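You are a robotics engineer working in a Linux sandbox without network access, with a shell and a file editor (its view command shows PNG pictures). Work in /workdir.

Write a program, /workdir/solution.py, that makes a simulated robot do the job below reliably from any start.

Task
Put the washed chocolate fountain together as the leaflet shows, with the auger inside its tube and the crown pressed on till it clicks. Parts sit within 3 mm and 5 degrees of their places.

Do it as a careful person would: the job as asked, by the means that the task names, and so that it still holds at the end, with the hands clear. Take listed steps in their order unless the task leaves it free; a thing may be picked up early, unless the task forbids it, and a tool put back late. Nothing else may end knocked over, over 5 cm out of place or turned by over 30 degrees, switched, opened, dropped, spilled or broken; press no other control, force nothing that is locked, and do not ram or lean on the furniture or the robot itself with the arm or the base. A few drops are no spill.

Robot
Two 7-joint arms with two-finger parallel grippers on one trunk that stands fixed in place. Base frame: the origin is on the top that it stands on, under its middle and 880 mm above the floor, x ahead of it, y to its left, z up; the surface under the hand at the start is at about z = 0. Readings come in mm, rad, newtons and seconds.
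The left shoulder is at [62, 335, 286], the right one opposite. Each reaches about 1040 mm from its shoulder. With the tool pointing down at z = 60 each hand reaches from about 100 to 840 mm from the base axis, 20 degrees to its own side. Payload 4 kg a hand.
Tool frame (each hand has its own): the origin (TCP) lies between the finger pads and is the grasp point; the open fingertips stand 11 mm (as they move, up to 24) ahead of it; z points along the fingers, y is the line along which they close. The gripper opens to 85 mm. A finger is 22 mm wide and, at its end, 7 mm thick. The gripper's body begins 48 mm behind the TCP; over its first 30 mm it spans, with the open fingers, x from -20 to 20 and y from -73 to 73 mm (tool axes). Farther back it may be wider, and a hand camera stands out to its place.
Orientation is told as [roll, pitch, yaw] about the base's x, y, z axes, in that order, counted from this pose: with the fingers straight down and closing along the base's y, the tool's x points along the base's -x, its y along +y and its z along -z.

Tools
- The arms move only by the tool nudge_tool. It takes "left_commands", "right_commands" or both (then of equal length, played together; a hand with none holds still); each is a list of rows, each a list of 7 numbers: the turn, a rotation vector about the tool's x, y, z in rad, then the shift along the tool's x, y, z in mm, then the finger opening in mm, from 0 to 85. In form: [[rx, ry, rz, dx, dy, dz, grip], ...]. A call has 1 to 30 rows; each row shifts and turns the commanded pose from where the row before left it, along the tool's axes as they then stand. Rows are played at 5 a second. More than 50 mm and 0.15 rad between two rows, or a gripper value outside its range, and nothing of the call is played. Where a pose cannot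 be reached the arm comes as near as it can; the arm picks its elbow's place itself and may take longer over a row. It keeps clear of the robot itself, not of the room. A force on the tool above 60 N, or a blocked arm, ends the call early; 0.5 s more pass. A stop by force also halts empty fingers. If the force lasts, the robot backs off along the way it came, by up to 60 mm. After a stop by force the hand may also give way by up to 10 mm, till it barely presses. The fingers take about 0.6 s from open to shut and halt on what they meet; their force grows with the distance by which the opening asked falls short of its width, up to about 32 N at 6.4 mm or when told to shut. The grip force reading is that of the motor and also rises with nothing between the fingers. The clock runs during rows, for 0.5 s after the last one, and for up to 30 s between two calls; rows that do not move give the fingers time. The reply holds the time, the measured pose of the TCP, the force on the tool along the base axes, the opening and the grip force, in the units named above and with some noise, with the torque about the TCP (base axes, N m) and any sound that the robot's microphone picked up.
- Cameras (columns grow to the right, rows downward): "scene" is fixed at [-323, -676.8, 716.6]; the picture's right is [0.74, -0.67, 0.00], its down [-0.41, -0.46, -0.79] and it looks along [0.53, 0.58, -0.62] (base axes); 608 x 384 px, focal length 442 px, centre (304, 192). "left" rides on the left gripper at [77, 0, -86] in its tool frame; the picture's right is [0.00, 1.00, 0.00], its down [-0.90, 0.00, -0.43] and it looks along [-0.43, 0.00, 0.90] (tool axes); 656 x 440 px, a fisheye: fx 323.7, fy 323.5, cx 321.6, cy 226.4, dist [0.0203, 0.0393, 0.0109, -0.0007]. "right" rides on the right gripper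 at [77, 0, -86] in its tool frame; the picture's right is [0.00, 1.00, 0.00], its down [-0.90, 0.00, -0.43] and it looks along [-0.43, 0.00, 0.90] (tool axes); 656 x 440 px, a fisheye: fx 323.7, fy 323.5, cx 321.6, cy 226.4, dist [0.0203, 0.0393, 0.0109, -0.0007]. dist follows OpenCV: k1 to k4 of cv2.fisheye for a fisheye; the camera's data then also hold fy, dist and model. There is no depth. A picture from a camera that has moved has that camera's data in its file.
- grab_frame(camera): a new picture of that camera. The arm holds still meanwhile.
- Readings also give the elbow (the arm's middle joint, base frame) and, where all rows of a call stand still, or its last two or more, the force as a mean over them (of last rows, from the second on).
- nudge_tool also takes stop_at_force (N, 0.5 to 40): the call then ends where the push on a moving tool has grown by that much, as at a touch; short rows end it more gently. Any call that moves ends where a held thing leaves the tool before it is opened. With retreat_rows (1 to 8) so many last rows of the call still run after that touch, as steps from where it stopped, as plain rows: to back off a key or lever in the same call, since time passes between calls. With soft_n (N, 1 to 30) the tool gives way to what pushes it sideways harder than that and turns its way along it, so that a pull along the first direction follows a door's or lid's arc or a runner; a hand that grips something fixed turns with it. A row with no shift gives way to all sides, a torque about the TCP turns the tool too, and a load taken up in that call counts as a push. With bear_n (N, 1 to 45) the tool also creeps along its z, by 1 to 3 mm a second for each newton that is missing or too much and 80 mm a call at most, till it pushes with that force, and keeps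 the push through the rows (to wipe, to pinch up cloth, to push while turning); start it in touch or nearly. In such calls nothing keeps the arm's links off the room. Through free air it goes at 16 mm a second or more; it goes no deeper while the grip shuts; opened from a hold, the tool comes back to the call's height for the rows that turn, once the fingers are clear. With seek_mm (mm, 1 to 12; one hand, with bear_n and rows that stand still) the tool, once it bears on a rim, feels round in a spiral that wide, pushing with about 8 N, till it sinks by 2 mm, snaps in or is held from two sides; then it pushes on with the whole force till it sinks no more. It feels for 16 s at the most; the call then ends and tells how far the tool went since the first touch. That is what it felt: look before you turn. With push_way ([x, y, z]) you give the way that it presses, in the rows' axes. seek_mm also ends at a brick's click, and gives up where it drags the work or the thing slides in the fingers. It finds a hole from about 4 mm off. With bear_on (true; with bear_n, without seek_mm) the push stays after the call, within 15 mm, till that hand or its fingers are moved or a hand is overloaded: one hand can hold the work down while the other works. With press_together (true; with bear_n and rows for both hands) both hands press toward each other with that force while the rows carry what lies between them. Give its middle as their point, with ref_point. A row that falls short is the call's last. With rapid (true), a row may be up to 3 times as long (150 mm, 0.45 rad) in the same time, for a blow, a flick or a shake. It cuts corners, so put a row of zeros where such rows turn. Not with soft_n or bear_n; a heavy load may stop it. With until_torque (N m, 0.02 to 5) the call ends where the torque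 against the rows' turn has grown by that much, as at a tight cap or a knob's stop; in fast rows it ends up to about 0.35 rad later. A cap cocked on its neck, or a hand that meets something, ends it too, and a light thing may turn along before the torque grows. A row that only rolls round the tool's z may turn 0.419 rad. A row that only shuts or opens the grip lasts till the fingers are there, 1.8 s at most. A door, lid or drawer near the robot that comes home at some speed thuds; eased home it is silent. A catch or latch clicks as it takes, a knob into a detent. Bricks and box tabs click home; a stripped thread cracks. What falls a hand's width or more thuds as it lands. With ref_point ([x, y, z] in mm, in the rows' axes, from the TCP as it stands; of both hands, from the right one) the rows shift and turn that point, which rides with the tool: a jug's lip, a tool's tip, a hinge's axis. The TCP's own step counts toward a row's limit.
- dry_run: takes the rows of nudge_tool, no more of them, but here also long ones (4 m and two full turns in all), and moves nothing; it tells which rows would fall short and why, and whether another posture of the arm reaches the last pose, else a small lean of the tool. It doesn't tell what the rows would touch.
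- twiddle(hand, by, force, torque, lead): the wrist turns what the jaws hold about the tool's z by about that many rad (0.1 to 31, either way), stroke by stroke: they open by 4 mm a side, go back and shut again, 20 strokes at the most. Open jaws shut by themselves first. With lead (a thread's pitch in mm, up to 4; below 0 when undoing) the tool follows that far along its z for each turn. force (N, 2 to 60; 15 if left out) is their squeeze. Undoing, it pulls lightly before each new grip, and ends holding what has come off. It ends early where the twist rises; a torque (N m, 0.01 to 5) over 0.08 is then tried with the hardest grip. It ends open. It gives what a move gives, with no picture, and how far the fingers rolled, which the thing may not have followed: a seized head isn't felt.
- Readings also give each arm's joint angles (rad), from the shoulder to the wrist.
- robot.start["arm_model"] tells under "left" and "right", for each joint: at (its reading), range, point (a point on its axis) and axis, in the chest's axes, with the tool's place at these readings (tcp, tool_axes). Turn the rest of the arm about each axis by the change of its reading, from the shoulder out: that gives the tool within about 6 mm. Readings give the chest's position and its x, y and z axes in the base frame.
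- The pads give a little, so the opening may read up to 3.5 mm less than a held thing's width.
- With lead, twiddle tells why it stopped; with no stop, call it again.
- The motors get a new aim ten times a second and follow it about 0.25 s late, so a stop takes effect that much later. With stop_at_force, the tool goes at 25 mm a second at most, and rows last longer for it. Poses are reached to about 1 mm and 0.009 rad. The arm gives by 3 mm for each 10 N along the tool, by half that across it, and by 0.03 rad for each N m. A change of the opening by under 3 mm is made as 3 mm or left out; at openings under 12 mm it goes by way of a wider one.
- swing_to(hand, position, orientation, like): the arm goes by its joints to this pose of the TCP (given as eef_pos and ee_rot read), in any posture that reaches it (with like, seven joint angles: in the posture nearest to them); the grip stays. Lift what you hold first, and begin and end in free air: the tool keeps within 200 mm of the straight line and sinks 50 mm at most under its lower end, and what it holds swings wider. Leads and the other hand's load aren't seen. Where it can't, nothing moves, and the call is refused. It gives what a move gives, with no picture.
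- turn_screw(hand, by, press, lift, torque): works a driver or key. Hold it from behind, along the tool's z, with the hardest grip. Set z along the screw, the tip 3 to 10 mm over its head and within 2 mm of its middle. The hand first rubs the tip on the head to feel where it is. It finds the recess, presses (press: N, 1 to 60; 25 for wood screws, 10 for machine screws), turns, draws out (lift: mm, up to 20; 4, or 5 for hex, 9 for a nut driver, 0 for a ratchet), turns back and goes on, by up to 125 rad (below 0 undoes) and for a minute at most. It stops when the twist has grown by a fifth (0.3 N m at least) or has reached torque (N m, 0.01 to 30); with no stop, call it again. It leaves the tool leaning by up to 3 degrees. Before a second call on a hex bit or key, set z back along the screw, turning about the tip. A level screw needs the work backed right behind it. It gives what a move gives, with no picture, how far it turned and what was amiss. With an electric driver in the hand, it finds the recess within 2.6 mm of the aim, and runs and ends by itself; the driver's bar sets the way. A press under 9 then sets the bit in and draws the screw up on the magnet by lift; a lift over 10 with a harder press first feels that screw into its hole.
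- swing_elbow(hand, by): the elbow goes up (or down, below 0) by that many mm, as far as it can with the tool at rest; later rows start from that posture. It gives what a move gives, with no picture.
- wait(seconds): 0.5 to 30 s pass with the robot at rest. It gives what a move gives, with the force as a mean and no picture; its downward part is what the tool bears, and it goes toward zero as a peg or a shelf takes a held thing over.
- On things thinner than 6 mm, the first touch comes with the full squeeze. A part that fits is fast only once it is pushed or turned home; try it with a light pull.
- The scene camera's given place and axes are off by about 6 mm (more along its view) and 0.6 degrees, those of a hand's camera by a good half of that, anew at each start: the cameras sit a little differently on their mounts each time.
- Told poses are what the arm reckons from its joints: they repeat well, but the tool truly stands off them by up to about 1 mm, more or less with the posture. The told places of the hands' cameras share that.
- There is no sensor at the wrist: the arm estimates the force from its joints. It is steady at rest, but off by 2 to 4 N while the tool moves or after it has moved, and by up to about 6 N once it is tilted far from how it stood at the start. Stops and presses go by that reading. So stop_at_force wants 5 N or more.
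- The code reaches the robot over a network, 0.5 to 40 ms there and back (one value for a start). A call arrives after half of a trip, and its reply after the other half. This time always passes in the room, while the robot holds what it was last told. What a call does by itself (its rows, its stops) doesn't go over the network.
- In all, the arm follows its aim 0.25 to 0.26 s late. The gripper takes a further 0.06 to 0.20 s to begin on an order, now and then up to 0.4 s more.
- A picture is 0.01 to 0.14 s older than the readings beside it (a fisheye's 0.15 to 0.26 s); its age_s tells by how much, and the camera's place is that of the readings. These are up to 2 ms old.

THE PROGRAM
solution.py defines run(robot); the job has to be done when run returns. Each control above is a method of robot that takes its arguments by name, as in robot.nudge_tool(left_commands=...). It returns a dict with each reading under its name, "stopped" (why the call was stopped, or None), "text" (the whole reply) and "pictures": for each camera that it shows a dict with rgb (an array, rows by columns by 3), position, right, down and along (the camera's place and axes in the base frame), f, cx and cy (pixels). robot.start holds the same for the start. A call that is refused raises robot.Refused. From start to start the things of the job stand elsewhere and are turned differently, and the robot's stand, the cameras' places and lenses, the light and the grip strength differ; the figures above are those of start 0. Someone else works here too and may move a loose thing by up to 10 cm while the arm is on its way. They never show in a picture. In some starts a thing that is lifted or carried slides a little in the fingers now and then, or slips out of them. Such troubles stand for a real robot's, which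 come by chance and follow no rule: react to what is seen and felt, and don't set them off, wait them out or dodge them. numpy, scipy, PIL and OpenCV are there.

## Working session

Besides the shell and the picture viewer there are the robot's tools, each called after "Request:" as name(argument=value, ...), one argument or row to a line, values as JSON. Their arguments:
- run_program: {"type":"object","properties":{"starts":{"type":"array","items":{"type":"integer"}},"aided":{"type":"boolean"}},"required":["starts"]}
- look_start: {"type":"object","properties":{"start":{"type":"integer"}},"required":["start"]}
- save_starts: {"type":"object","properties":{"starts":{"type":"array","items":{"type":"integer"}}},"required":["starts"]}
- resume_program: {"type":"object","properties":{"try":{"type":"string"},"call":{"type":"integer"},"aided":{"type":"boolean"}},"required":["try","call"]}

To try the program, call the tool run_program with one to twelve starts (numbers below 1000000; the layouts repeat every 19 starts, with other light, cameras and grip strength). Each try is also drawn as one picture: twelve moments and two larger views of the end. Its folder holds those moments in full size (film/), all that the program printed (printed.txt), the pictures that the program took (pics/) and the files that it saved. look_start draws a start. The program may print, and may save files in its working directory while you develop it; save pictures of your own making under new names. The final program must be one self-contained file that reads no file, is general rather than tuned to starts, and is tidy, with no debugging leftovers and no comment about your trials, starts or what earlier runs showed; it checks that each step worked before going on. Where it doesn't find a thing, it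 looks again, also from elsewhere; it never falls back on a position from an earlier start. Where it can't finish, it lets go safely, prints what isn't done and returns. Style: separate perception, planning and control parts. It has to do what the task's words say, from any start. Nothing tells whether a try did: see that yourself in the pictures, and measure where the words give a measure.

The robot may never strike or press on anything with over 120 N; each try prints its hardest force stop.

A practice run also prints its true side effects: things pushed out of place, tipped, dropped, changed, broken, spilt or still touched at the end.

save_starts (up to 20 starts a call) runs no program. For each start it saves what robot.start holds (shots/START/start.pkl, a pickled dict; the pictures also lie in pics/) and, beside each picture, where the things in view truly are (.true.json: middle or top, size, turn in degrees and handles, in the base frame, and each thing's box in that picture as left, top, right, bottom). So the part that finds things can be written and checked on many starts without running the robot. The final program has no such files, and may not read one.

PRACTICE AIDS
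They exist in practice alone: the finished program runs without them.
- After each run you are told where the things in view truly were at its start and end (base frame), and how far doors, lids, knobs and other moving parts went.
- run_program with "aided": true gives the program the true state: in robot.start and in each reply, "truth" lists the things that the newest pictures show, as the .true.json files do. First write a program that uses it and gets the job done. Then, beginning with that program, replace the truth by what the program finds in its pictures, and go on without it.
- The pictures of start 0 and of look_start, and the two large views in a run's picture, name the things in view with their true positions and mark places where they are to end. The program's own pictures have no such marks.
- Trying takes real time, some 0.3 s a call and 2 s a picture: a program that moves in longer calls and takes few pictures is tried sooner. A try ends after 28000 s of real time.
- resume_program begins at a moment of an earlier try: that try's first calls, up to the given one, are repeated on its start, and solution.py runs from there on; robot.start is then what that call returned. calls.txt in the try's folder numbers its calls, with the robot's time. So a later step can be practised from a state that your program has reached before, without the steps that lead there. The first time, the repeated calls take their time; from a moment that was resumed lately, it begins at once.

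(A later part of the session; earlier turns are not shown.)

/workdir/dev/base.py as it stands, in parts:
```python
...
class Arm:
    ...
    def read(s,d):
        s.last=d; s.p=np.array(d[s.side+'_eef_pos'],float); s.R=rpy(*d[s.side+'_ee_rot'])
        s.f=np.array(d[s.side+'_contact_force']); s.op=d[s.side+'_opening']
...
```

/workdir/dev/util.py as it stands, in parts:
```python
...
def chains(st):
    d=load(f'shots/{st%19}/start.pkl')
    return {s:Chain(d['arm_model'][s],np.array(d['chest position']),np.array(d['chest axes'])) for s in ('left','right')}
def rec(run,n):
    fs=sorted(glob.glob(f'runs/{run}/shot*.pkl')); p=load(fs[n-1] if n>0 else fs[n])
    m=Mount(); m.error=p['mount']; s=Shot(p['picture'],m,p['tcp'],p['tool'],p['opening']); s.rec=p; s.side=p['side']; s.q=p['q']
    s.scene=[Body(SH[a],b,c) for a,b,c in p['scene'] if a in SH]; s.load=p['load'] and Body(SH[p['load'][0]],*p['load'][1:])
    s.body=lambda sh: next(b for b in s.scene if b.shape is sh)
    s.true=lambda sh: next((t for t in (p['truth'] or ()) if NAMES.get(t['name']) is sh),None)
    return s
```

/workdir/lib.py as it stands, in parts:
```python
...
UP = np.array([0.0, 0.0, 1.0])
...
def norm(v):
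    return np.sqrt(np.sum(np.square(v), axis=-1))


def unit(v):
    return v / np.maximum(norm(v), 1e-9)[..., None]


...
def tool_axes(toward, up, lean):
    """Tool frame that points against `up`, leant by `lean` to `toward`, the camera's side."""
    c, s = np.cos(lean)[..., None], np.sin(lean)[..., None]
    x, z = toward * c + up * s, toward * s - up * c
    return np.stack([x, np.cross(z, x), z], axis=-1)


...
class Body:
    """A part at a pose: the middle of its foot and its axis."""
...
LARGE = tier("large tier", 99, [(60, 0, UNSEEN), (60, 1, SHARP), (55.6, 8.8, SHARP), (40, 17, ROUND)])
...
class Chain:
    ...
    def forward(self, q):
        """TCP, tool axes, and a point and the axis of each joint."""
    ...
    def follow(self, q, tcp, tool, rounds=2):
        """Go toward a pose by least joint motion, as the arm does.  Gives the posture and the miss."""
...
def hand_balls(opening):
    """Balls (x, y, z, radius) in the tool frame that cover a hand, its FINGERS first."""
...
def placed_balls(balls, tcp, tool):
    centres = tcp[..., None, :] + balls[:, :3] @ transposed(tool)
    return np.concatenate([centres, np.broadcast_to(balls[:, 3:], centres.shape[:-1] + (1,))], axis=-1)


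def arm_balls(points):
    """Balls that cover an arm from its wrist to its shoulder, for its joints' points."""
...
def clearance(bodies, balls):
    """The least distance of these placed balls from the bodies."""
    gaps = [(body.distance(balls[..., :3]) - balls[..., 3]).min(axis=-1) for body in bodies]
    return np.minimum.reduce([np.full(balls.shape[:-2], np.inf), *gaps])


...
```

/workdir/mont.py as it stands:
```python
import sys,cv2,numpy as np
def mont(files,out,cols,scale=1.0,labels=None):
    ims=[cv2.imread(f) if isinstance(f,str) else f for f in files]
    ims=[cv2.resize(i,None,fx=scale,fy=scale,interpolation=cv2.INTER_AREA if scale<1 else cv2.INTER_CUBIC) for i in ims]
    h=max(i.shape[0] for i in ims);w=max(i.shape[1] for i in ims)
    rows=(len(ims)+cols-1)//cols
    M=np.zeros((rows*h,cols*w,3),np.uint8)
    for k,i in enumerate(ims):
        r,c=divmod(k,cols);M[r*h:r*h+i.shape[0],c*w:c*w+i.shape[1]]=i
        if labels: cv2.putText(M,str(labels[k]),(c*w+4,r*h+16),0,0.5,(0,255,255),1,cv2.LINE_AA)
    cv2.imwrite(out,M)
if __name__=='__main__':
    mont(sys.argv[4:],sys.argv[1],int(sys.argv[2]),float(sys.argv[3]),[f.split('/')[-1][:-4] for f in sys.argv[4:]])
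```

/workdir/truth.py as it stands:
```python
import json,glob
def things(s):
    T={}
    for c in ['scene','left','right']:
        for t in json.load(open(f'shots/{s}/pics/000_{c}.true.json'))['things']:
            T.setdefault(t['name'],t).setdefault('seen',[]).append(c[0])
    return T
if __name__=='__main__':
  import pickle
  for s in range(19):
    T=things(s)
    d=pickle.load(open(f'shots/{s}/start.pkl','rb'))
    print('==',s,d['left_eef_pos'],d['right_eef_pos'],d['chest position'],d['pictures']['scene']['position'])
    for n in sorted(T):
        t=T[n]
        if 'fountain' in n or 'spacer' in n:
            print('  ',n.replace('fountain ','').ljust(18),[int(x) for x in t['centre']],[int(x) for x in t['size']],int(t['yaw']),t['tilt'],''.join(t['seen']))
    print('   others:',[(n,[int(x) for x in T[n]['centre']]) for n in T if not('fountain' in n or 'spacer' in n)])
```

Request:
run_program(
  starts=[28,29,30,31,32,33,34,35,36,37,38,26],
  aided=true,
)

```text
start 28: the simulator could not run this start; take another

start 29: the program ran to its end; ended at 882 s after 515 calls; force stops 0; side effects: none; picture: runs/021_start29/film.png
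truly, at the start (base frame, mm): fountain motor base middle [282.0, 34.0, 40.0], turned -97.0 degrees; fountain bowl middle [321.0, -179.0, 16.0], turned 102.0 degrees; fountain auger middle [326.0, -449.0, 76.0], turned -80.0 degrees; fountain tube middle [394.0, -338.0, 71.0], turned -16.0 degrees; spacer collar middle [242.0, 436.0, 17.0], turned 27.0 degrees; large fountain tier middle [380.0, 371.0, 23.0], turned -87.0 degrees; middle fountain tier middle [402.0, 212.0, 23.0], turned -87.0 degrees; small fountain tier middle [277.0, 289.0, 23.0], turned -87.0 degrees; fountain crown middle [278.0, 163.0, 20.0], turned -114.0 degrees; fountain tier board middle [342.0, 293.0, 4.0], turned -87.0 degrees; coffee cup middle [518.0, -48.0, 33.0], turned -148.0 degrees; chocolate fountain leaflet middle [578.0, 313.0, 133.0], turned -91.0 degrees; cutlery pot middle [625.0, -40.0, 65.0], turned -90.0 degrees; soup bowl middle [575.0, -195.0, 28.0], turned 64.0 degrees
truly, at the end (base frame, mm): fountain motor base middle [282.0, 34.0, 40.0], turned -97.0 degrees; fountain bowl middle [281.0, 34.0, 71.0], turned 135.0 degrees; fountain auger middle [282.0, 34.0, 127.0], turned -34.0 degrees; fountain tube middle [281.0, 34.0, 130.0], turned 36.0 degrees; spacer collar middle [281.0, 34.0, 89.0], turned -173.0 degrees; large fountain tier middle [280.0, 33.0, 114.0], turned -143.0 degrees; middle fountain tier middle [281.0, 33.0, 144.0], turned -154.0 degrees; small fountain tier middle [281.0, 33.0, 174.0], turned -45.0 degrees; fountain crown middle [281.0, 34.0, 203.0], turned 155.0 degrees; hardness meter middle [247.0, -673.0, 9.0], turned -93.0 degrees; hardness meter power button middle [243.0, -754.0, 22.0], slid to -0.0 (shut 0.0, open 4.0); probe thermometer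 middle [327.0, -673.0, 9.0], turned -86.0 degrees; probe thermometer power button middle [332.0, -754.0, 22.0], slid to -0.0 (shut 0.0, open 4.0); beaker middle [450.0, -560.0, 55.0], turned -90.0 degrees; highball glass middle [480.0, -690.0, 73.0], turned -90.0 degrees; fountain peg board middle [371.0, -441.0, 14.0], turned -80.0 degrees
truly, parts that move: fork drawer slides from 0 (shut) to 368 (open) mm: 0 at the start, 0 to 0 on the way, 0 at the end; spray bottle trigger turns from 0 (shut) to 20 (open) degrees: -0 at the start, -0 to -0 on the way, -0 at the end; hardness meter power button slides from 0 (shut) to 4 (open) mm: -0 at the start, -0 to -0 on the way, -0 at the end; probe thermometer power button slides from 0 (shut) to 4 (open) mm: -0 at the start, -0 to -0 on the way, -0 at the end; spoon drawer slides from 0 (shut) to 368 (open) mm: 0 at the start, 0 to 0 on the way, 0 at the end
Trouble: the spacer collar did not go onto its place
Trouble: the spacer collar did not go onto its place
Trouble: the spacer collar is not where it was
Trouble: the small tier slipped out of the left hand
Trouble: the crown is not where it was
The fountain is put together.

start 30: the program ran to its end; ended at 521 s after 290 calls; force stops 0; side effects: none; picture: runs/021_start30/film.png
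truly, at the start (base frame, mm): fountain motor base middle [289.0, 15.0, 40.0], turned -95.0 degrees; fountain bowl middle [278.0, -168.0, 16.0], turned 86.0 degrees; fountain auger middle [302.0, -410.0, 76.0], turned -76.0 degrees; fountain tube middle [363.0, -534.0, 16.0], turned 12.0 degrees; spacer collar middle [225.0, 380.0, 17.0], turned -4.0 degrees; large fountain tier middle [382.0, 374.0, 23.0], turned -88.0 degrees; middle fountain tier middle [372.0, 186.0, 23.0], turned 179.0 degrees; small fountain tier middle [278.0, 295.0, 23.0], turned -88.0 degrees; fountain crown middle [243.0, 186.0, 20.0], turned -34.0 degrees; fountain peg board middle [345.0, -399.0, 14.0], turned -76.0 degrees; beaker middle [450.0, -560.0, 55.0], turned -90.0 degrees; fountain tier board middle [343.0, 297.0, 4.0], turned -88.0 degrees; small shallow steel pan middle [560.0, -400.0, 33.0], turned -90.0 degrees; spray bottle trigger middle [633.0, -594.0, 225.0], turned to -0.0 degrees (shut 0.0, open 20.0); spray bottle middle [620.0, -560.0, 135.0], turned 110.0 degrees; highball glass middle [480.0, -690.0, 73.0], turned -90.0 degrees
truly, at the end (base frame, mm): fountain motor base middle [289.0, 15.0, 40.0], turned -95.0 degrees; fountain bowl middle [289.0, 15.0, 71.0], turned 152.0 degrees; fountain auger middle [289.0, 15.0, 127.0], turned -59.0 degrees; fountain tube middle [289.0, 15.0, 130.0], turned -56.0 degrees; large fountain tier middle [289.0, 15.0, 114.0], turned -168.0 degrees; middle fountain tier middle [289.0, 16.0, 144.0], turned 135.0 degrees; small fountain tier middle [289.0, 15.0, 174.0], turned 173.0 degrees; fountain crown middle [289.0, 15.0, 203.0], turned -124.0 degrees; hardness meter middle [247.0, -673.0, 9.0], turned -93.0 degrees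; hardness meter power button middle [243.0, -754.0, 22.0], slid to -0.0 (shut 0.0, open 4.0); probe thermometer middle [327.0, -673.0, 9.0], turned -86.0 degrees; probe thermometer power button middle [332.0, -754.0, 22.0], slid to -0.0 (shut 0.0, open 4.0); beaker middle [450.0, -560.0, 55.0], turned -90.0 degrees; highball glass middle [480.0, -690.0, 73.0], turned -90.0 degrees; fountain peg board middle [345.0, -400.0, 14.0], turned -76.0 degrees; spray bottle trigger middle [633.0, -594.0, 225.0], turned to -0.0 degrees (shut 0.0, open 20.0)
truly, parts that move: spray bottle trigger turns from 0 (shut) to 20 (open) degrees: -0 at the start, -0 to -0 on the way, -0 at the end; hardness meter power button slides from 0 (shut) to 4 (open) mm: -0 at the start, -0 to -0 on the way, -0 at the end; probe thermometer power button slides from 0 (shut) to 4 (open) mm: -0 at the start, -0 to -0 on the way, -0 at the end; fork drawer slides from 0 (shut) to 368 (open) mm: 0 at the start, 0 to 0 on the way, 0 at the end
The fountain is put together.

start 31: the program ran to its end; ended at 585 s after 338 calls; force stops 1, the hardest at 66 N; side effects: none; picture: runs/021_start31/film.png
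truly, at the start (base frame, mm): fountain motor base middle [285.0, 17.0, 40.0], turned 97.0 degrees; fountain bowl middle [267.0, -180.0, 16.0], turned 77.0 degrees; fountain auger middle [273.0, -385.0, 76.0], turned -83.0 degrees; fountain tube middle [250.0, -229.0, 39.0], turned 18.0 degrees; spacer collar middle [258.0, 418.0, 18.0], turned -94.0 degrees; large fountain tier middle [388.0, 394.0, 23.0], turned -7.0 degrees; middle fountain tier middle [373.0, 214.0, 23.0], turned -94.0 degrees; small fountain tier middle [260.0, 307.0, 23.0], turned -94.0 degrees; fountain crown middle [261.0, 181.0, 20.0], turned 10.0 degrees; beaker middle [450.0, -560.0, 55.0], turned -90.0 degrees; fountain peg board middle [318.0, -380.0, 14.0], turned -83.0 degrees; fountain tier board middle [325.0, 302.0, 4.0], turned -94.0 degrees; small shallow steel pan middle [560.0, -400.0, 33.0], turned -90.0 degrees; spray bottle middle [620.0, -560.0, 135.0], turned 110.0 degrees; highball glass middle [480.0, -690.0, 73.0], turned -90.0 degrees; chocolate fountain leaflet middle [580.0, 287.0, 133.0], turned -89.0 degrees
truly, at the end (base frame, mm): fountain bowl middle [285.0, 17.0, 71.0], turned 158.0 degrees; fountain auger middle [285.0, 17.0, 127.0], turned -87.0 degrees; fountain tube middle [285.0, 16.0, 130.0], turned -48.0 degrees; large fountain tier middle [285.0, 17.0, 114.0], turned -48.0 degrees; middle fountain tier middle [285.0, 16.0, 144.0], turned -157.0 degrees; small fountain tier middle [285.0, 15.0, 174.0], turned -166.0 degrees; fountain crown middle [285.0, 16.0, 203.0], turned -44.0 degrees; hardness meter middle [247.0, -673.0, 9.0], turned -93.0 degrees; hardness meter power button middle [243.0, -754.0, 22.0], slid to -0.0 (shut 0.0, open 4.0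); probe thermometer middle [327.0, -673.0, 9.0], turned -86.0 degrees; probe thermometer power button middle [332.0, -754.0, 22.0], slid to -0.0 (shut 0.0, open 4.0); beaker middle [450.0, -560.0, 55.0], turned -90.0 degrees; highball glass middle [480.0, -690.0, 73.0], turned -90.0 degrees; fountain peg board middle [318.0, -380.0, 14.0], turned -83.0 degrees; wiping cloth middle [281.0, -921.0, 1.0], its own corners [[216.0, -806.0, 1.0], [212.0, -1026.0, 2.0], [224.0, -1032.0, 3.0], [220.0, -812.0, 3.0]], 53% lying open; fountain tier board middle [325.0, 302.0, 4.0], turned -94.0 degrees
truly, parts that move: hardness meter power button slides from 0 (shut) to 4 (open) mm: -0 at the start, -0 to -0 on the way, -0 at the end; probe thermometer power button slides from 0 (shut) to 4 (open) mm: -0 at the start, -0 to -0 on the way, -0 at the end; spray bottle trigger turns from 0 (shut) to 20 (open) degrees: -0 at the start, -0 to -0 on the way, -0 at the end; fork drawer slides from 0 (shut) to 368 (open) mm: 0 at the start, 0 to 0 on the way, 0 at the end; spoon drawer slides from 0 (shut) to 368 (open) mm: 0 at the start, 0 to 0 on the way, 0 at the end; test kit drawer slides from 0 (shut) to 368 (open) mm: 0 at the start, 0 to 0 on the way, 0 at the end
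Trouble: the left hand was stopped: stopped in row 1 (left hand): the force on the tool passed its limit at 66 N (the readings are from after the stop); the commanded pose is now the measured one
The fountain is put together.

start 32: the program ran to its end; ended at 575 s after 301 calls; force stops 0; side effects: none; picture: runs/021_start32/film.png
truly, at the start (base frame, mm): fountain motor base middle [176.0, 62.0, 40.0], turned -9.0 degrees; fountain bowl middle [238.0, -159.0, 16.0], turned 50.0 degrees; fountain auger middle [277.0, -349.0, 76.0], turned -89.0 degrees; fountain tube middle [336.0, -426.0, 71.0], turned 141.0 degrees; spacer collar middle [191.0, 460.0, 15.0], turned -11.0 degrees; large fountain tier middle [350.0, 448.0, 23.0], turned -5.0 degrees; middle fountain tier middle [349.0, 306.0, 23.0], turned -61.0 degrees; small fountain tier middle [213.0, 346.0, 23.0], turned -166.0 degrees; fountain crown middle [230.0, 218.0, 20.0], turned -92.0 degrees; beaker middle [400.0, -510.0, 55.0], turned -90.0 degrees; highball glass middle [430.0, -640.0, 73.0], turned -90.0 degrees; probe thermometer middle [277.0, -623.0, 9.0], turned -86.0 degrees; probe thermometer power button middle [282.0, -704.0, 22.0], slid to -0.0 (shut 0.0, open 4.0); hardness meter middle [197.0, -623.0, 9.0], turned -93.0 degrees; hardness meter power button middle [193.0, -704.0, 22.0], slid to -0.0 (shut 0.0, open 4.0); fountain peg board middle [322.0, -348.0, 14.0], turned -89.0 degrees
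truly, at the end (base frame, mm): fountain motor base middle [176.0, 62.0, 40.0], turned -9.0 degrees; fountain bowl middle [176.0, 61.0, 71.0], turned 166.0 degrees; fountain auger middle [176.0, 62.0, 127.0], turned 9.0 degrees; fountain tube middle [177.0, 61.0, 130.0], turned -162.0 degrees; large fountain tier middle [177.0, 61.0, 114.0], turned -71.0 degrees; middle fountain tier middle [176.0, 61.0, 144.0], turned -97.0 degrees; small fountain tier middle [177.0, 61.0, 174.0], turned -159.0 degrees; fountain crown middle [177.0, 61.0, 203.0], turned -122.0 degrees; hardness meter power button middle [193.0, -704.0, 22.0], slid to -0.0 (shut 0.0, open 4.0); hardness meter middle [197.0, -623.0, 9.0], turned -93.0 degrees; probe thermometer power button middle [282.0, -704.0, 22.0], slid to -0.0 (shut 0.0, open 4.0); probe thermometer middle [277.0, -623.0, 9.0], turned -86.0 degrees; highball glass middle [430.0, -640.0, 73.0], turned -90.0 degrees; beaker middle [400.0, -510.0, 55.0], turned -90.0 degrees; spray bottle trigger middle [583.0, -544.0, 225.0], turned to -0.0 degrees (shut 0.0, open 20.0); wiping cloth middle [231.0, -871.0, 1.0], its own corners [[166.0, -756.0, 1.0], [162.0, -976.0, 2.0], [174.0, -982.0, 3.0], [170.0, -762.0, 3.0]], 53% lying open
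truly, parts that move: probe thermometer power button slides from 0 (shut) to 4 (open) mm: -0 at the start, -0 to -0 on the way, -0 at the end; hardness meter power button slides from 0 (shut) to 4 (open) mm: -0 at the start, -0 to -0 on the way, -0 at the end; spray bottle trigger turns from 0 (shut) to 20 (open) degrees: -0 at the start, -0 to -0 on the way, -0 at the end; spoon drawer slides from 0 (shut) to 368 (open) mm: 0 at the start, 0 to 0 on the way, 0 at the end; fork drawer slides from 0 (shut) to 368 (open) mm: 0 at the start, 0 to 0 on the way, 0 at the end; test kit drawer slides from 0 (shut) to 368 (open) mm: 0 at the start, 0 to 0 on the way, 0 at the end
Trouble: the spacer collar slipped out of the right hand
The fountain is put together.

start 33: the program ran to its end; ended at 514 s after 279 calls; force stops 0; side effects: none; picture: runs/021_start33/film.png
truly, at the start (base frame, mm): fountain motor base middle [346.0, -23.0, 40.0], turned 170.0 degrees; fountain bowl middle [290.0, -217.0, 16.0], turned 179.0 degrees; fountain auger middle [261.0, -444.0, 76.0], turned -89.0 degrees; fountain tube middle [324.0, -466.0, 79.0], turned -178.0 degrees; spacer collar middle [233.0, 432.0, 15.0], turned 85.0 degrees; large fountain tier middle [397.0, 358.0, 23.0], turned 102.0 degrees; middle fountain tier middle [400.0, 205.0, 23.0], turned -90.0 degrees; small fountain tier middle [228.0, 313.0, 22.0], turned 143.0 degrees; fountain crown middle [280.0, 185.0, 20.0], turned -90.0 degrees; fountain peg board middle [306.0, -443.0, 14.0], turned -89.0 degrees; beaker middle [450.0, -560.0, 55.0], turned -90.0 degrees; fountain tier board middle [345.0, 290.0, 4.0], turned -90.0 degrees; small shallow steel pan middle [560.0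, -400.0, 33.0], turned -90.0 degrees; spray bottle middle [620.0, -560.0, 135.0], turned 110.0 degrees; highball glass middle [480.0, -690.0, 73.0], turned -90.0 degrees; chocolate fountain leaflet middle [583.0, 313.0, 133.0], turned -90.0 degrees
truly, at the end (base frame, mm): fountain motor base middle [347.0, -23.0, 40.0], turned 170.0 degrees; fountain bowl middle [346.0, -23.0, 71.0], turned -105.0 degrees; fountain auger middle [347.0, -23.0, 127.0], turned 31.0 degrees; fountain tube middle [347.0, -23.0, 130.0], turned -97.0 degrees; large fountain tier middle [347.0, -23.0, 114.0], turned 46.0 degrees; middle fountain tier middle [347.0, -23.0, 144.0], turned -154.0 degrees; small fountain tier middle [347.0, -23.0, 174.0], turned 42.0 degrees; fountain crown middle [347.0, -23.0, 203.0], turned -164.0 degrees; hardness meter middle [247.0, -673.0, 9.0], turned -93.0 degrees; hardness meter power button middle [243.0, -754.0, 22.0], slid to -0.0 (shut 0.0, open 4.0); probe thermometer middle [327.0, -673.0, 9.0], turned -86.0 degrees; probe thermometer power button middle [332.0, -754.0, 22.0], slid to -0.0 (shut 0.0, open 4.0); beaker middle [450.0, -560.0, 55.0], turned -90.0 degrees; fountain peg board middle [306.0, -443.0, 14.0], turned -89.0 degrees; highball glass middle [480.0, -690.0, 73.0], turned -90.0 degrees; wiping cloth middle [281.0, -921.0, 1.0], its own corners [[216.0, -806.0, 1.0], [212.0, -1026.0, 2.0], [224.0, -1032.0, 3.0], [220.0, -812.0, 3.0]], 53% lying open
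truly, parts that move: hardness meter power button slides from 0 (shut) to 4 (open) mm: -0 at the start, -0 to -0 on the way, -0 at the end; probe thermometer power button slides from 0 (shut) to 4 (open) mm: -0 at the start, -0 to -0 on the way, -0 at the end; spray bottle trigger turns from 0 (shut) to 20 (open) degrees: -0 at the start, -0 to -0 on the way, -0 at the end; spoon drawer slides from 0 (shut) to 368 (open) mm: 0 at the start, 0 to 0 on the way, 0 at the end; fork drawer slides from 0 (shut) to 368 (open) mm: 0 at the start, 0 to 0 on the way, 0 at the end
The fountain is put together.

start 34: the simulator could not run this start; take another

start 35: the program ran to its end; ended at 536 s after 309 calls; force stops 0; side effects: none; picture: runs/021_start35/film.png
truly, at the start (base frame, mm): fountain motor base middle [277.0, 34.0, 40.0], turned -94.0 degrees; fountain bowl middle [294.0, -193.0, 16.0], turned 128.0 degrees; fountain auger middle [279.0, -404.0, 76.0], turned -91.0 degrees; fountain tube middle [343.0, -539.0, 17.0], turned 178.0 degrees; spacer collar middle [233.0, 427.0, 18.0], turned 45.0 degrees; large fountain tier middle [370.0, 370.0, 23.0], turned -89.0 degrees; middle fountain tier middle [386.0, 210.0, 23.0], turned -89.0 degrees; small fountain tier middle [246.0, 299.0, 23.0], turned 102.0 degrees; fountain crown middle [266.0, 188.0, 20.0], turned -89.0 degrees; fountain peg board middle [324.0, -404.0, 14.0], turned -91.0 degrees; beaker middle [450.0, -560.0, 55.0], turned -90.0 degrees; small shallow steel pan middle [560.0, -400.0, 33.0], turned -90.0 degrees; fountain tier board middle [329.0, 294.0, 4.0], turned -89.0 degrees; spray bottle middle [620.0, -560.0, 135.0], turned 110.0 degrees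; highball glass middle [480.0, -690.0, 73.0], turned -90.0 degrees; probe thermometer middle [325.0, -673.0, 9.0], turned -85.0 degrees
truly, at the end (base frame, mm): fountain motor base middle [277.0, 34.0, 40.0], turned -94.0 degrees; fountain bowl middle [277.0, 35.0, 71.0], turned -165.0 degrees; fountain auger middle [277.0, 34.0, 127.0], turned -89.0 degrees; fountain tube middle [276.0, 34.0, 130.0], turned 118.0 degrees; large fountain tier middle [276.0, 35.0, 114.0], turned -165.0 degrees; middle fountain tier middle [276.0, 35.0, 144.0], turned -157.0 degrees; small fountain tier middle [277.0, 34.0, 174.0], turned 33.0 degrees; fountain crown middle [276.0, 34.0, 203.0], turned -150.0 degrees; hardness meter middle [247.0, -673.0, 9.0], turned -93.0 degrees; hardness meter power button middle [243.0, -754.0, 22.0], slid to -0.0 (shut 0.0, open 4.0); probe thermometer middle [325.0, -672.0, 9.0], turned -91.0 degrees; probe thermometer power button middle [324.0, -754.0, 22.0], slid to -0.0 (shut 0.0, open 4.0); beaker middle [450.0, -560.0, 55.0], turned -90.0 degrees; highball glass middle [480.0, -690.0, 73.0], turned -90.0 degrees; fountain peg board middle [324.0, -405.0, 14.0], turned -91.0 degrees; wiping cloth middle [281.0, -921.0, 1.0], its own corners [[216.0, -806.0, 1.0], [212.0, -1026.0, 2.0], [224.0, -1032.0, 3.0], [220.0, -812.0, 3.0]], 53% lying open
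truly, parts that move: hardness meter power button slides from 0 (shut) to 4 (open) mm: -0 at the start, -0 to -0 on the way, -0 at the end; probe thermometer power button slides from 0 (shut) to 4 (open) mm: -0 at the start, -0 to -0 on the way, -0 at the end; spray bottle trigger turns from 0 (shut) to 20 (open) degrees: -0 at the start, -0 to -0 on the way, -0 at the end; spoon drawer slides from 0 (shut) to 368 (open) mm: 0 at the start, 0 to 0 on the way, 0 at the end; fork drawer slides from 0 (shut) to 368 (open) mm: 0 at the start, 0 to 0 on the way, 0 at the end
Trouble: the fingers did not close on the tube alone
The fountain is put together.

start 36: the simulator could not run this start; take another

start 37: the program ran to its end; ended at 456 s after 266 calls; force stops 0; side effects: none; picture: runs/021_start37/film.png
truly, at the start (base frame, mm): fountain motor base middle [258.0, 40.0, 40.0], turned -98.0 degrees; fountain bowl middle [258.0, -218.0, 16.0], turned -50.0 degrees; fountain auger middle [285.0, -400.0, 76.0], turned -90.0 degrees; fountain tube middle [352.0, -483.0, 71.0], turned 52.0 degrees; spacer collar middle [232.0, 424.0, 15.0], turned 15.0 degrees; large fountain tier middle [404.0, 391.0, 23.0], turned 180.0 degrees; middle fountain tier middle [380.0, 202.0, 23.0], turned -18.0 degrees; small fountain tier middle [251.0, 304.0, 23.0], turned 50.0 degrees; fountain crown middle [280.0, 185.0, 20.0], turned -90.0 degrees; fountain peg board middle [330.0, -400.0, 14.0], turned -90.0 degrees; beaker middle [450.0, -560.0, 55.0], turned -90.0 degrees; fountain tier board middle [345.0, 290.0, 4.0], turned -90.0 degrees; small shallow steel pan middle [560.0, -400.0, 33.0], turned -90.0 degrees; spray bottle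 middle [620.0, -560.0, 135.0], turned 110.0 degrees; highball glass middle [480.0, -690.0, 73.0], turned -90.0 degrees; chocolate fountain leaflet middle [580.0, 300.0, 133.0], turned -90.0 degrees
truly, at the end (base frame, mm): fountain motor base middle [258.0, 40.0, 40.0], turned -98.0 degrees; fountain bowl middle [258.0, 40.0, 71.0], turned -3.0 degrees; fountain auger middle [258.0, 39.0, 127.0], turned -72.0 degrees; fountain tube middle [259.0, 40.0, 130.0], turned 76.0 degrees; spacer collar middle [258.0, 40.0, 89.0], turned -124.0 degrees; large fountain tier middle [259.0, 40.0, 114.0], turned 135.0 degrees; middle fountain tier middle [259.0, 40.0, 144.0], turned -86.0 degrees; small fountain tier middle [259.0, 40.0, 174.0], turned -70.0 degrees; fountain crown middle [259.0, 40.0, 203.0], turned 176.0 degrees; hardness meter middle [247.0, -673.0, 9.0], turned -93.0 degrees; hardness meter power button middle [243.0, -754.0, 22.0], slid to -0.0 (shut 0.0, open 4.0); probe thermometer middle [327.0, -673.0, 9.0], turned -86.0 degrees; probe thermometer power button middle [332.0, -754.0, 22.0], slid to -0.0 (shut 0.0, open 4.0); beaker middle [450.0, -560.0, 55.0], turned -90.0 degrees; highball glass middle [480.0, -690.0, 73.0], turned -90.0 degrees; fountain peg board middle [330.0, -400.0, 14.0], turned -90.0 degrees
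truly, parts that move: hardness meter power button slides from 0 (shut) to 4 (open) mm: -0 at the start, -0 to -0 on the way, -0 at the end; probe thermometer power button slides from 0 (shut) to 4 (open) mm: -0 at the start, -0 to -0 on the way, -0 at the end; spray bottle trigger turns from 0 (shut) to 20 (open) degrees: -0 at the start, -0 to -0 on the way, -0 at the end; spoon drawer slides from 0 (shut) to 368 (open) mm: 0 at the start, 0 to 0 on the way, 0 at the end; fork drawer slides from 0 (shut) to 368 (open) mm: 0 at the start, 0 to 0 on the way, 0 at the end
The fountain is put together.

start 38: the simulator could not run this start; take another

start 26: the simulator could not run this start; take another
```

```bash
cd /workdir; ls -la --time-style=full-iso runs | tail -14 | cut -c30-; df -h /workdir /tmp | tail -2; free -m; for s in 28 34 36 38 26; do tail -2 runs/021_start$s/log.txt 2>&1 | cut -c1-150; done; grep END runs/02[01]_*/log.txt | cut -c1-70
```

```text
88 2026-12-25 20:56:59.015049816 +0000 020_start26
96 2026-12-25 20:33:41.078990853 +0000 020_start27
96 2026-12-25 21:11:16.859085998 +0000 021_start26
96 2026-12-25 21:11:50.875087433 +0000 021_start28
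96 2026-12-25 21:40:24.067159693 +0000 021_start29
96 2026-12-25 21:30:31.447134697 +0000 021_start30
96 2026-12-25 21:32:23.115139407 +0000 021_start31
96 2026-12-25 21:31:52.595138119 +0000 021_start32
96 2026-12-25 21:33:19.891141801 +0000 021_start33
96 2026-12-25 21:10:35.891084270 +0000 021_start34
96 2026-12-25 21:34:57.979145939 +0000 021_start35
96 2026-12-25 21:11:50.863087432 +0000 021_start36
96 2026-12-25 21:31:26.735137029 +0000 021_start37
96 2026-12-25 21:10:36.411084292 +0000 021_start38
/dev/vda        252G  5.2G   76G   7% /
/dev/vda        252G  5.2G   76G   7% /
               total        used        free      shared  buff/cache   available
Mem:            3984         367        3149          13         696        3617
Swap:              0           0           0
57   swing right 1.49 rad 6.4s
57   travel right #0 1.46 rad 6.4s tcp [231.5,18.2,222.2] q [-0.9,-0.7,-1.7,1.8,-0.4,1.1,-1.0] qerr 0.03
55 candidates <sma 0.60 [274.7,306.2,23.0] t0.0 err[-0.3,0.2,0.0]> <sma 0.24 [309.5,171.4,22.9] t0.0 err[34.5,-134.6,-0.1]> <sma 0.14 [256.7,429.2,14.
55 candidates <cro 0.53 [308.3,171.0,19.5] t0.0 err[0.3,0.0,-0.5]> <cro 0.22 [254.8,427.2,11.3] t0.0 err[-53.2,256.2,-8.7]> <cro 0.13 [366.6,-363.5,11
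44   shot 8 right wall 69
48   travel right #0 0.86 rad 4.5s tcp [319.1,-23.3,222.3] q [0.5,0.1,-0.4,2.1,-0.1,0.6,0.3] qerr 0.37
60 calibrated <mot 0.79 [290.0,26.0,39.8] t0.2 err[0.0,0.0,-0.2]> <bow 0.67 [300.7,-198.9,16.3] t0.1 err[0.7,0.1,0.3]> <lar 0.67 [397.8,380.2,23.0] t0
60 beaker <bea 0.31 [451.4,-560.6,55.1] t0.0 err[1.4,-0.6,0.1]>
133   swing right 0.92 rad 3.0s
136   travel right #0 1.46 rad 9.8s tcp [215.1,-609.9,290.7] q [0.8,-0.5,1.4,1.9,0.5,1.4,-1.6] qerr 0.12
runs/020_start20/log.txt:488 END wall 620.87
runs/020_start21/log.txt:429 END wall 897.37
runs/020_start22/log.txt:473 END wall 591.11
runs/020_start23/log.txt:598 END wall 1077.17
runs/020_start24/log.txt:423 END wall 852.31
runs/020_start25/log.txt:441 END wall 892.87
runs/020_start26/log.txt:1978 END wall 2692.38
runs/020_start27/log.txt:818 END wall 1337.91
runs/021_start29/log.txt:882 END wall 1746.01
runs/021_start30/log.txt:521 END wall 1374.84
runs/021_start31/log.txt:585 END wall 1488.05
runs/021_start32/log.txt:575 END wall 1451.04
runs/021_start33/log.txt:514 END wall 1318.90
runs/021_start35/log.txt:536 END wall 1471.75
runs/021_start37/log.txt:456 END wall 1287.99
```

```bash
cd /workdir; for s in 29 31 32; do echo == $s; grep -E "TROUBLE|!|MOVED|SET DOWN|SEARCH|closer|PICK (tube|auger|spacer)|spots" runs/021_start$s/log.txt | grep -v "heard: snap" | cut -c1-170; done;  awk '/PICK spacer/{f=1} f' runs/021_start29/log.txt | grep -v "swing\|shot\|CARRY\|still" | cut -c1-170 | head -40
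```

```text
== 29
161 PICK auger right cost 2.41 lean 0.20 depth 64 toward [1.0,0.2,-0.0]   
218 PICK tube left cost 2.38 lean 0.40 depth 36 toward [1.0,-0.1,0.0]   
277 PICK spacer collar right cost 1.83 lean 0.85 depth 11 toward [0.2,0.9,-0.4]   
377 TROUBLE the spacer collar did not go onto its place
460 TROUBLE the spacer collar did not go onto its place
478 SET DOWN <spa 0.62 [243.5,436.1,22.1] t0.2 err[3.5,7.1,-8.9] T119>
506 PICK spacer collar left cost 2.11 lean 0.85 depth 11 toward [-0.4,0.9,0.0]   
507 TROUBLE the spacer collar is not where it was
509 SEARCH spacer collar <spa 0.62 [243.5,436.1,22.1] t0.2 err[-2.5,-11.9,7.1] T166>
540   closer <spa 0.69 [245.0,448.9,11.5] t12.7 err[-1.0,0.9,-3.5] T166>
557 PICK spacer collar right cost 1.89 lean 1.05 depth 11 toward [-0.0,1.0,-0.2]   
716   ! ['stopped in row 5 (left hand): the held thing left the tool; the commanded pose is now the measured one']
716 TROUBLE the small tier slipped out of the left hand
718 SEARCH small tier <sma 0.00 [277.1,290.5,122.7] t0.3 err[-29.9,-23.5,99.7]>
799   MOVED fountain crown [278.0, 163.0, 20.0] [283.0, 177.0, 20.0] T 0 0
799   MOVED fountain crown [283.0, 177.0, 20.0] [314.0, 255.0, 20.0] T 0 0
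799 TROUBLE the crown is not where it was
801 SEARCH crown <cro 0.74 [279.0,162.9,19.4] t0.0 err[-35.0,-92.1,-0.6]>
== 31
94 spots 16.30 [170.0,-465.0,0.0] [170.0,-405.0,0.0] [335.0,-480.0,0.0] [230.0,-480.0,0.0]
94 spots 65.00 [170.0,-480.0,0.0]
114 PICK tube right cost 4.49 lean 1.05 depth 64 toward [0.1,-0.3,-1.0]   
140 SET DOWN <tub 0.00 [170.1,-464.7,71.0] t0.0 err[0.1,-0.7,0.0]>
210 PICK auger right cost 2.22 lean 0.20 depth 38 toward [0.1,1.0,0.0]   
256 PICK tube right cost 1.95 lean 0.40 depth 36 toward [0.0,1.0,0.0]   
356 PICK spacer collar left cost 2.26 lean 0.85 depth 11 toward [-0.3,1.0,-0.0]   
442   MOVED fountain motor base [285.0, 17.0, 40.0] [286.0, 25.0, 48.0] T 0 10
442   MOVED fountain bowl [285.0, 17.0, 71.0] [287.0, 30.0, 80.0] T 0 11
442   MOVED fountain auger [285.0, 17.0, 127.0] [290.0, 45.0, 134.0] T 0 16
442   MOVED fountain tube [285.0, 16.0, 130.0] [291.0, 47.0, 138.0] T 0 17
442   MOVED spacer collar [285.0, 16.0, 89.0] [288.0, 36.0, 98.0] T 0 13
442   MOVED large fountain tier [285.0, 16.0, 114.0] [290.0, 43.0, 122.0] T 0 13
444   MOVED fountain motor base [286.0, 25.0, 48.0] [285.0, 17.0, 40.0] T 10 0
444   MOVED fountain bowl [287.0, 30.0, 80.0] [285.0, 17.0, 71.0] T 11 0
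444   MOVED fountain auger [290.0, 45.0, 134.0] [285.0, 19.0, 127.0] T 16 2
444   MOVED fountain tube [291.0, 47.0, 138.0] [285.0, 20.0, 131.0] T 17 3
444   MOVED spacer collar [288.0, 36.0, 98.0] [285.0, 18.0, 89.0] T 13 0
444   MOVED large fountain tier [290.0, 43.0, 122.0] [285.0, 20.0, 114.0] T 13 0
444   ! ['stopped in row 1 (left hand): the force on the tool passed its limit at 66 N (the readings are from after the stop); the commanded pose is now the measured one'
444 TROUBLE the left hand was stopped: stopped in row 1 (left hand): the force on the tool passed its limit at 66 N (the readings are from after the stop); the commanded 
444 SEARCH middle tier <mid 0.68 [374.2,214.1,23.1] t0.1 err[1.2,0.1,0.1]>
== 32
153 PICK auger left cost 1.62 lean 0.20 depth 38 toward [0.5,-0.9,-0.0]   
213 PICK tube right cost 2.01 lean 0.40 depth 36 toward [0.6,0.8,0.0]   
266 PICK spacer collar right cost 1.99 lean 1.05 depth 11 toward [-0.6,0.7,-0.3]   
277   ! ['stopped in row 5 (right hand): the held thing left the tool; the commanded pose is now the measured one']
277 TROUBLE the spacer collar slipped out of the right hand
281 SEARCH spacer collar <spa 0.00 [193.0,462.6,102.3] t14.3 err[-3.0,-0.4,87.3] T16>
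337 PICK spacer collar right cost 1.97 lean 0.85 depth 11 toward [-0.3,0.9,-0.2]   
277 PICK spacer collar right cost 1.83 lean 0.85 depth 11 toward [0.2,0.9,-0.4]   
278 seen <spa 0.72 [243.1,436.4,17.0] t21.2 err[1.1,0.4,0.0] T22> [0.2,-1.3,-0.3]
280 seen <spa 0.70 [243.0,436.2,17.9] t21.9 err[1.0,0.2,0.9] T22> [-0.1,-0.2,0.9]
283 feel [5.9,16.6,-31.4] -> [6.0,16.2,-32.1] F [2.1,0.1,-1.2] False
283 at grip [-0.7,0.1,0.5]
285 gripped 41.60 [1.9,0.0,-1.1] [-0.5,-0.0,0.2]
286 load <spa 0.62 [244.3,437.2,121.3] t22.2 err[1.3,0.2,0.3] T22> change [0.4,1.4,0.7] [0.2,-0.2,0.3]
301   travel right #2 2.50 rad 14.5s tcp [223.2,88.2,250.3] q [1.7,0.6,-0.1,1.6,-2.3,-1.4,0.8] qerr 0.06
301 load <spa 0.14 [231.2,84.3,229.5] t0.1 err[5.2,-3.7,-6.5] T119> change [-0.4,0.4,-1.0] [-0.1,0.0,-0.1]
301 marker <bow 0.42 [282.0,33.2,71.0] t0.0 err[1.0,-0.8,0.0]> [0.1,-2.2,-0.1]
301 guide <tub 0.52 [281.9,34.0,130.0] t0.1 err[0.9,-1.0,-0.0]> [-0.2,0.7,-0.0]
304 load <spa 0.21 [281.1,34.1,225.5] t0.4 err[6.1,-3.9,-6.5] T119> change [-0.2,0.4,-1.0] [-0.1,0.0,-0.1]
308 ease [-0.5,-0.0,-0.3] [-0.2,-0.1,0.0] False
310 feel [-0.0,-0.0,-8.7] -> [0.4,0.7,-1.1] F [1.6,1.7,-1.0] True
310 LOWERED spacer collar step [0.0,0.0,0.0] foot [0.0,0.7,123.6] lowest 0.00
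311 load <spa 0.19 [280.7,34.2,217.2] t0.3 err[5.7,-2.8,-6.8] T119> change [-0.1,0.3,-1.5] [-0.1,0.0,-0.1]
315 ease [-0.5,-0.4,-0.1] [0.1,-0.2,-0.0] False
317 feel [-0.0,-0.0,-8.9] -> [0.7,0.2,-3.1] F [1.8,-1.9,-1.8] True
317 LOWERED spacer collar step [0.0,0.0,0.0] foot [0.3,-0.2,123.4] lowest 0.00
320 feel [-0.0,-0.0,-10.0] -> [1.1,0.2,-3.3] F [1.5,-0.4,-0.4] True
320 LOWERED spacer collar step [0.8,0.0,0.0] foot [1.5,0.1,124.1] lowest 0.00
324 feel [-0.0,-0.0,-10.1] -> [0.4,0.4,-4.8] F [1.5,-1.3,-1.4] True
324 LOWERED spacer collar step [-0.7,0.6,0.0] foot [-0.3,0.3,122.3] lowest 0.00
325 load <spa 0.16 [280.2,34.0,216.0] t0.2 err[5.2,-3.0,-7.0] T119> change [-0.1,0.5,-1.5] [0.0,-0.0,0.0]
329 ease [-0.4,-0.2,-0.3] [0.1,-0.2,0.1] False
331 feel [-0.0,-0.0,-8.7] -> [0.7,0.4,-2.6] F [-0.4,-0.5,-1.7] True
331 LOWERED spacer collar step [0.1,-1.1,0.0] foot [0.5,-0.8,122.4] lowest 0.00
334 feel [-0.0,-0.0,-9.8] -> [0.7,0.9,-2.8] F [2.4,-0.5,-0.5] True
334 LOWERED spacer collar step [0.7,1.0,0.0] foot [1.2,1.2,123.4] lowest 0.00
338 feel [-0.0,-0.0,-9.9] -> [1.0,-0.1,-4.9] F [1.0,0.0,-2.2] True
338 LOWERED spacer collar step [-1.3,-0.2,0.0] foot [-0.5,-0.0,122.4] lowest 0.00
341 feel [-0.0,-0.0,-9.8] -> [0.2,0.6,-3.9] F [1.4,1.1,-0.6] True
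341 LOWERED spacer collar step [1.3,-0.8,0.0] foot [1.7,-1.0,122.3] lowest 0.00
342 load <spa 0.21 [282.3,32.4,216.2] t0.3 err[5.3,-3.6,-6.8] T119> change [0.4,0.4,-1.5] [-0.0,0.0,-0.0]
347 ease [-0.2,0.4,0.2] [0.4,0.1,-0.1] False
348 feel [-0.0,-0.0,-9.1] -> [0.5,-0.2,-2.1] F [1.0,1.1,-2.1] True
348 LOWERED spacer collar step [-0.4,1.6,0.0] foot [-0.1,2.0,123.3] lowest 0.00
352 feel [-0.0,-0.0,-9.5] -> [0.4,0.5,-4.2] F [1.1,1.2,-0.1] True
352 LOWERED spacer collar step [-0.8,-1.6,0.0] foot [-0.7,-1.0,122.6] lowest 0.00
355 feel [-0.0,-0.0,-10.0] -> [0.2,0.8,-3.3] F [2.0,-0.1,-1.6] True
```

```bash
cd /workdir; dmesg 2>/dev/null | grep -i -E "oom|killed" | tail -6 | cut -c1-200; awk '$1>=405 && $1<=446' runs/021_start31/log.txt | grep -v "MOVED\|CARRY\|still\|feel\|ease" | cut -c1-190; awk '$2+0>=430 && $2+0<=446' runs/021_start31/calls.txt | tr '\n' ';'; echo; awk '$1>=286 && $1<=301' runs/021_start29/log.txt | cut -c1-150;  awk '$2+0>=286 && $2+0<=302' runs/021_start29/calls.txt | tr '\n' ';'
```

```text
408 at grip [0.1,-0.6,1.0]
410 gripped 42.00 [-0.7,0.9,-1.4] [0.7,0.3,-0.6]
412   shot 44 left wall 1226
412 load <lar 0.54 [390.0,392.1,122.4] t1.1 err[0.0,-1.9,0.4]> change [0.3,-0.0,0.4] [-0.6,-0.0,-0.7]
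419   swing left 0.28 rad 1.7s
419   travel left #0 0.88 rad 7.0s tcp [185.3,8.3,263.3] q [1.9,0.7,0.6,1.5,0.2,1.7,-2.4] qerr 0.01
419   shot 45 left wall 1235
419 load <lar 0.51 [189.3,15.4,234.1] t0.2 err[-0.7,-1.6,0.1] T1> change [-0.4,-0.1,-0.4] [0.0,0.0,0.0]
419 marker <bow 0.66 [285.0,15.2,71.1] t0.0 err[-0.0,-1.8,0.1]> [0.2,-0.6,-0.0]
419 guide <tub 0.45 [284.8,14.8,130.0] t0.1 err[-0.2,-1.2,-0.0]> [-0.0,-0.1,-0.0]
422   shot 46 left wall 1240
422 load <lar 0.54 [285.0,14.4,231.0] t0.3 err[-1.0,-1.6,1.0] T1> change [0.7,0.0,0.1] [0.1,-0.1,0.1]
435 LOWERED large tier step [0.0,0.0,0.0] foot [-0.3,-0.7,0.6] lowest 0.00
438   shot 47 left wall 1257
438 ON SITE <lar 0.57 [284.5,13.8,114.4] t0.2 err[-0.5,-2.2,0.4]> [-0.4,-1.1,0.5] True
442   swing left 0.65 rad 2.8s
442   travel left #0 0.67 rad 2.8s tcp [347.3,148.8,154.2] q [1.4,0.5,0.7,2.0,0.2,0.9,-2.1] qerr 0.08
442 PICK middle tier left cost 1.79 lean 0.60 depth 9.50 toward [0.4,0.9,-0.0]   
444   ! ['stopped in row 1 (left hand): the force on the tool passed its limit at 66 N (the readings are from after the stop); the commanded pose is now the measured one']
444 TROUBLE the left hand was stopped: stopped in row 1 (left hand): the force on the tool passed its limit at 66 N (the readings are from after the stop); the commanded pose is now the meas
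444 SEARCH middle tier <mid 0.68 [374.2,214.1,23.1] t0.1 err[1.2,0.1,0.1]>
236 432.6 s nudge_tool;237 434.7 s nudge_tool;238 436.1 s nudge_tool;239 437.7 s nudge_tool;240 438.2 s grab_frame;241 439.6 s nudge_tool;242 442.4 s swing_to;243 443.5 s nudge_tool;244 444.9 s nudge_tool;
286   shot 30 right wall 982
286 load <spa 0.62 [244.3,437.2,121.3] t22.2 err[1.3,0.2,0.3] T22> change [0.4,1.4,0.7] [0.2,-0.2,0.3]
286 CARRY aside [-45.8,-0.1,-52.9] 0.00 [1.1]
286 CARRY aside [-39.6,34.9,-46.0] 0.00 [1.4]
286 CARRY aside [-39.7,-35.1,-45.7] 0.00 [1.1]
286 CARRY aside [-31.0,82.2,-36.2] 0.38 [1.4]
286 CARRY aside [-53.8,47.4,-62.4] 0.38 [1.4]
286 CARRY aside [-62.2,-0.1,-71.8] 0.38 [1.1]
286 CARRY aside [-53.9,-47.6,-62.0] 0.38 [1.1]
286 CARRY aside [-31.2,-82.3,-35.6] 0.38 [1.1]
290   swing trouble the right arm refused a move: it found no way there; nothing moved from [1.2,0.8,-0.3,1.2,-0.0,-0.0,-0.1] to [1.3,0.7,-0.6,1.6,-2.
301   swing right 2.34 rad 10.6s
301   travel right #2 2.50 rad 14.5s tcp [223.2,88.2,250.3] q [1.7,0.6,-0.1,1.6,-2.3,-1.4,0.8] qerr 0.06
301   shot 31 right wall 999
301 load <spa 0.14 [231.2,84.3,229.5] t0.1 err[5.2,-3.7,-6.5] T119> change [-0.4,0.4,-1.0] [-0.1,0.0,-0.1]
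301 marker <bow 0.42 [282.0,33.2,71.0] t0.0 err[1.0,-0.8,0.0]> [0.1,-2.2,-0.1]
301 guide <tub 0.52 [281.9,34.0,130.0] t0.1 err[0.9,-1.0,-0.0]> [-0.2,0.7,-0.0]
138 286.5 s nudge_tool;139 287.1 s grab_frame;140 290.4 s nudge_tool;141 296.8 s swing_to;142 301.0 s swing_to;143 301.6 s grab_frame;
```

```bash
cd /workdir; export OMP_NUM_THREADS=1; ls runs/021_start31/pics | tail -5;  ls runs/021_start31/film; cat > dev/t15.py <<'E'
from util import *
s=rec('021_start31',47); C=chains(31)['left']; print(s.q,s.tcp,s.tool[:,2],[(b.shape.name,b.foot) for b in s.scene])
tool=tool_axes(unit(np.array([.4,.9,0])),UP,np.array(.6)); g,_=C.follow(np.array([1.4,0.5,0.7,2.0,0.2,0.9,-2.1]),np.array([347.3,148.8,154.2]),tool,8); print(g)
stack=[b for b in s.scene if norm(b.foot[:2]-[285,17])<10]+[Body(LARGE,np.array([285,16,99.]))]
for q in np.linspace(s.q,g,9):
    t,R,p,_=C.forward(q); B=placed_balls(hand_balls(57),t,R); print(t,R[:,2],clearance(stack,B),clearance(stack,arm_balls(p)), p[5])
E
python3 dev/t15.py
```

```text
362_left.png
365_left.json
365_left.png
376_left.json
376_left.png
00_0s.png
01_24s.png
02_53s.png
03_102s.png
04_128s.png
05_163s.png
06_210s.png
07_264s.png
08_327s.png
09_390s.png
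10_485s.png
11_585s.pngTraceback (most recent call last):
  File "/workdir/dev/t15.py", line 2, in <module>
    s=rec('021_start31',47); C=chains(31)['left']; print(s.q,s.tcp,s.tool[:,2],[(b.shape.name,b.foot) for b in s.scene])
                                                                   ^^^^^^
AttributeError: 'Shot' object has no attribute 'tool'
```

```bash
cd /workdir; export OMP_NUM_THREADS=1; sed -i 's/s.tool\[/s.axes[/' dev/t15.py; python3 dev/t15.py; ls runs/021_start31/pics | tr '\n' ' ' | grep -o "2[6-9][0-9]_[a-z]*.png" | tr '\n' ' '
```

```text
[ 1.71  0.73  0.59  1.46  0.27  1.57 -2.25] [279.8   6.5 238.9] [ 0.37  0.64 -0.67] [('motor base', array([284.97,  15.19,   0.  ])), ('bowl', array([284.97,  15.25,  55.  ])), ('auger', array([284.98,  15.19,  60.  ])), ('tube', array([284.78,  14.9 ,  59.  ])), ('spacer collar', array([284.8 ,  14.97,  79.  ])), ('middle tier', array([374.21, 214.1 ,   8.16])), ('small tier', array([260.54, 307.69,   8.04])), ('crown', array([261.16, 181.46,   8.3 ])), ('beaker', array([ 448.91, -560.97,    0.06]))]
[ 1.48  0.58  0.68  1.97  0.23  0.98 -2.14]
[280.07   6.26 238.82] [ 0.37  0.64 -0.67] 23.718480917815057 279.74029865287974 [ 166.2  -192.44  447.01]
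[294.82  22.18 227.69] [ 0.35  0.63 -0.69] 15.559982326365727 258.5321372669227 [ 186.56 -173.09  442.03]
[307.84  38.97 216.63] [ 0.33  0.62 -0.71] 19.701228951207337 238.3644948937802 [ 205.22 -152.46  437.11]
[319.07  56.48 205.69] [ 0.31  0.6  -0.73] 23.646719397216636 219.5127849034356 [ 222.08 -130.72  432.27]
[328.46  74.53 194.9 ] [ 0.3   0.59 -0.75] 25.819513298325518 202.2930450432721 [ 237.04 -108.01  427.52]
[335.98  92.95 184.32] [ 0.28  0.57 -0.77] 25.33746925639197 187.05859609054832 [250.01 -84.51 422.87]
[341.62 111.59 173.97] [ 0.26  0.56 -0.79] 23.613230511137857 174.18631230645133 [260.94 -60.37 418.34]
[345.38 130.26 163.92] [ 0.24  0.54 -0.81] 29.18438279851152 164.04742163653393 [269.78 -35.78 413.93]
[347.3 148.8 154.2] [ 0.23  0.52 -0.83] 40.24836790700759 156.95907085973258 [276.49 -10.91 409.68]
263_left.png 266_left.png 277_left.png 285_left.png 289_left.png 293_left.png 295_left.png 
```

```bash
cd /workdir; export OMP_NUM_THREADS=1; cat >> dev/t15.py <<'E'
q=np.linspace(s.q,g,41); t,R,p,_=C.forward(q); print(clearance(stack,placed_balls(hand_balls(57),t,R)).round())
E
python3 dev/t15.py | tail -2; grep -n -i "swing" dev/e[0-9].py | head -10; python3 - <<'E'
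import re,glob
for f in sorted(glob.glob('/workdir/runs/02[01]_*/log.txt')):
    L=open(f).read().split('\n'); print(f[14:26],sum('  swing ' in l and 'trouble' not in l for l in L),sum('travel ' in l for l in L),sum('swing trouble' in l for l in L), [l[:90] for l in L if '  ! ' in l and 'snap' not in l and 'held thing' not in l and 'thud' not in l][:3])
E
```

```text
[347.3 148.8 154.2] [ 0.23  0.52 -0.83] 40.24836790700759 156.95907085973258 [276.49 -10.91 409.68]
[24. 21. 19. 17. 16. 16. 16. 17. 17. 18. 20. 21. 22. 23. 23. 24. 24. 26. 27. 27. 26. 25. 25. 25. 26. 25. 24. 24. 23. 23. 24. 24. 25. 26. 28. 29. 31. 33. 35. 38. 40.]
dev/e6.py:7:        h.swing(route); print(h.side,'legs',len(route),'dq',np.abs(route[-1]-q0).max().round(2),'qerr',h.q-route[-1],'perr',h.tcp-h.chain.forward(route[-1])[0],'sim',round(h.reply['time_s']-t0,1),'wall',round(time.time()-t,1))
020_start20/ 18 35 0 []
020_start21/ 19 32 1 []
020_start22/ 15 35 2 []
020_start23/ 20 46 0 []
020_start24/ 13 32 0 []
020_start25/ 15 32 0 []
020_start26/ 75 222 2 ["200   ! ['the right forearm leant on something, up to 18 N', 'stopped in row 5 (right hand", "203   ! ['the right forearm leant on something, up to 5 N']", "1915   ! ['stopped (right hand): the force on the tool passed its limit at 60 N (the readi"]
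020_start27/ 32 60 0 []
021_start26/ 8 15 0 []
021_start28/ 5 12 0 []
021_start29/ 24 53 1 []
021_start30/ 21 33 0 []
021_start31/ 20 36 1 ["444   ! ['stopped in row 1 (left hand): the force on the tool passed its limit at 66 N (th"]
021_start32/ 23 38 0 []
021_start33/ 19 32 2 []
021_start34/ 5 12 0 []
021_start35/ 20 37 0 []
021_start36/ 3 11 0 []
021_start37/ 9 32 0 []
021_start38/ 2 12 0 []
```

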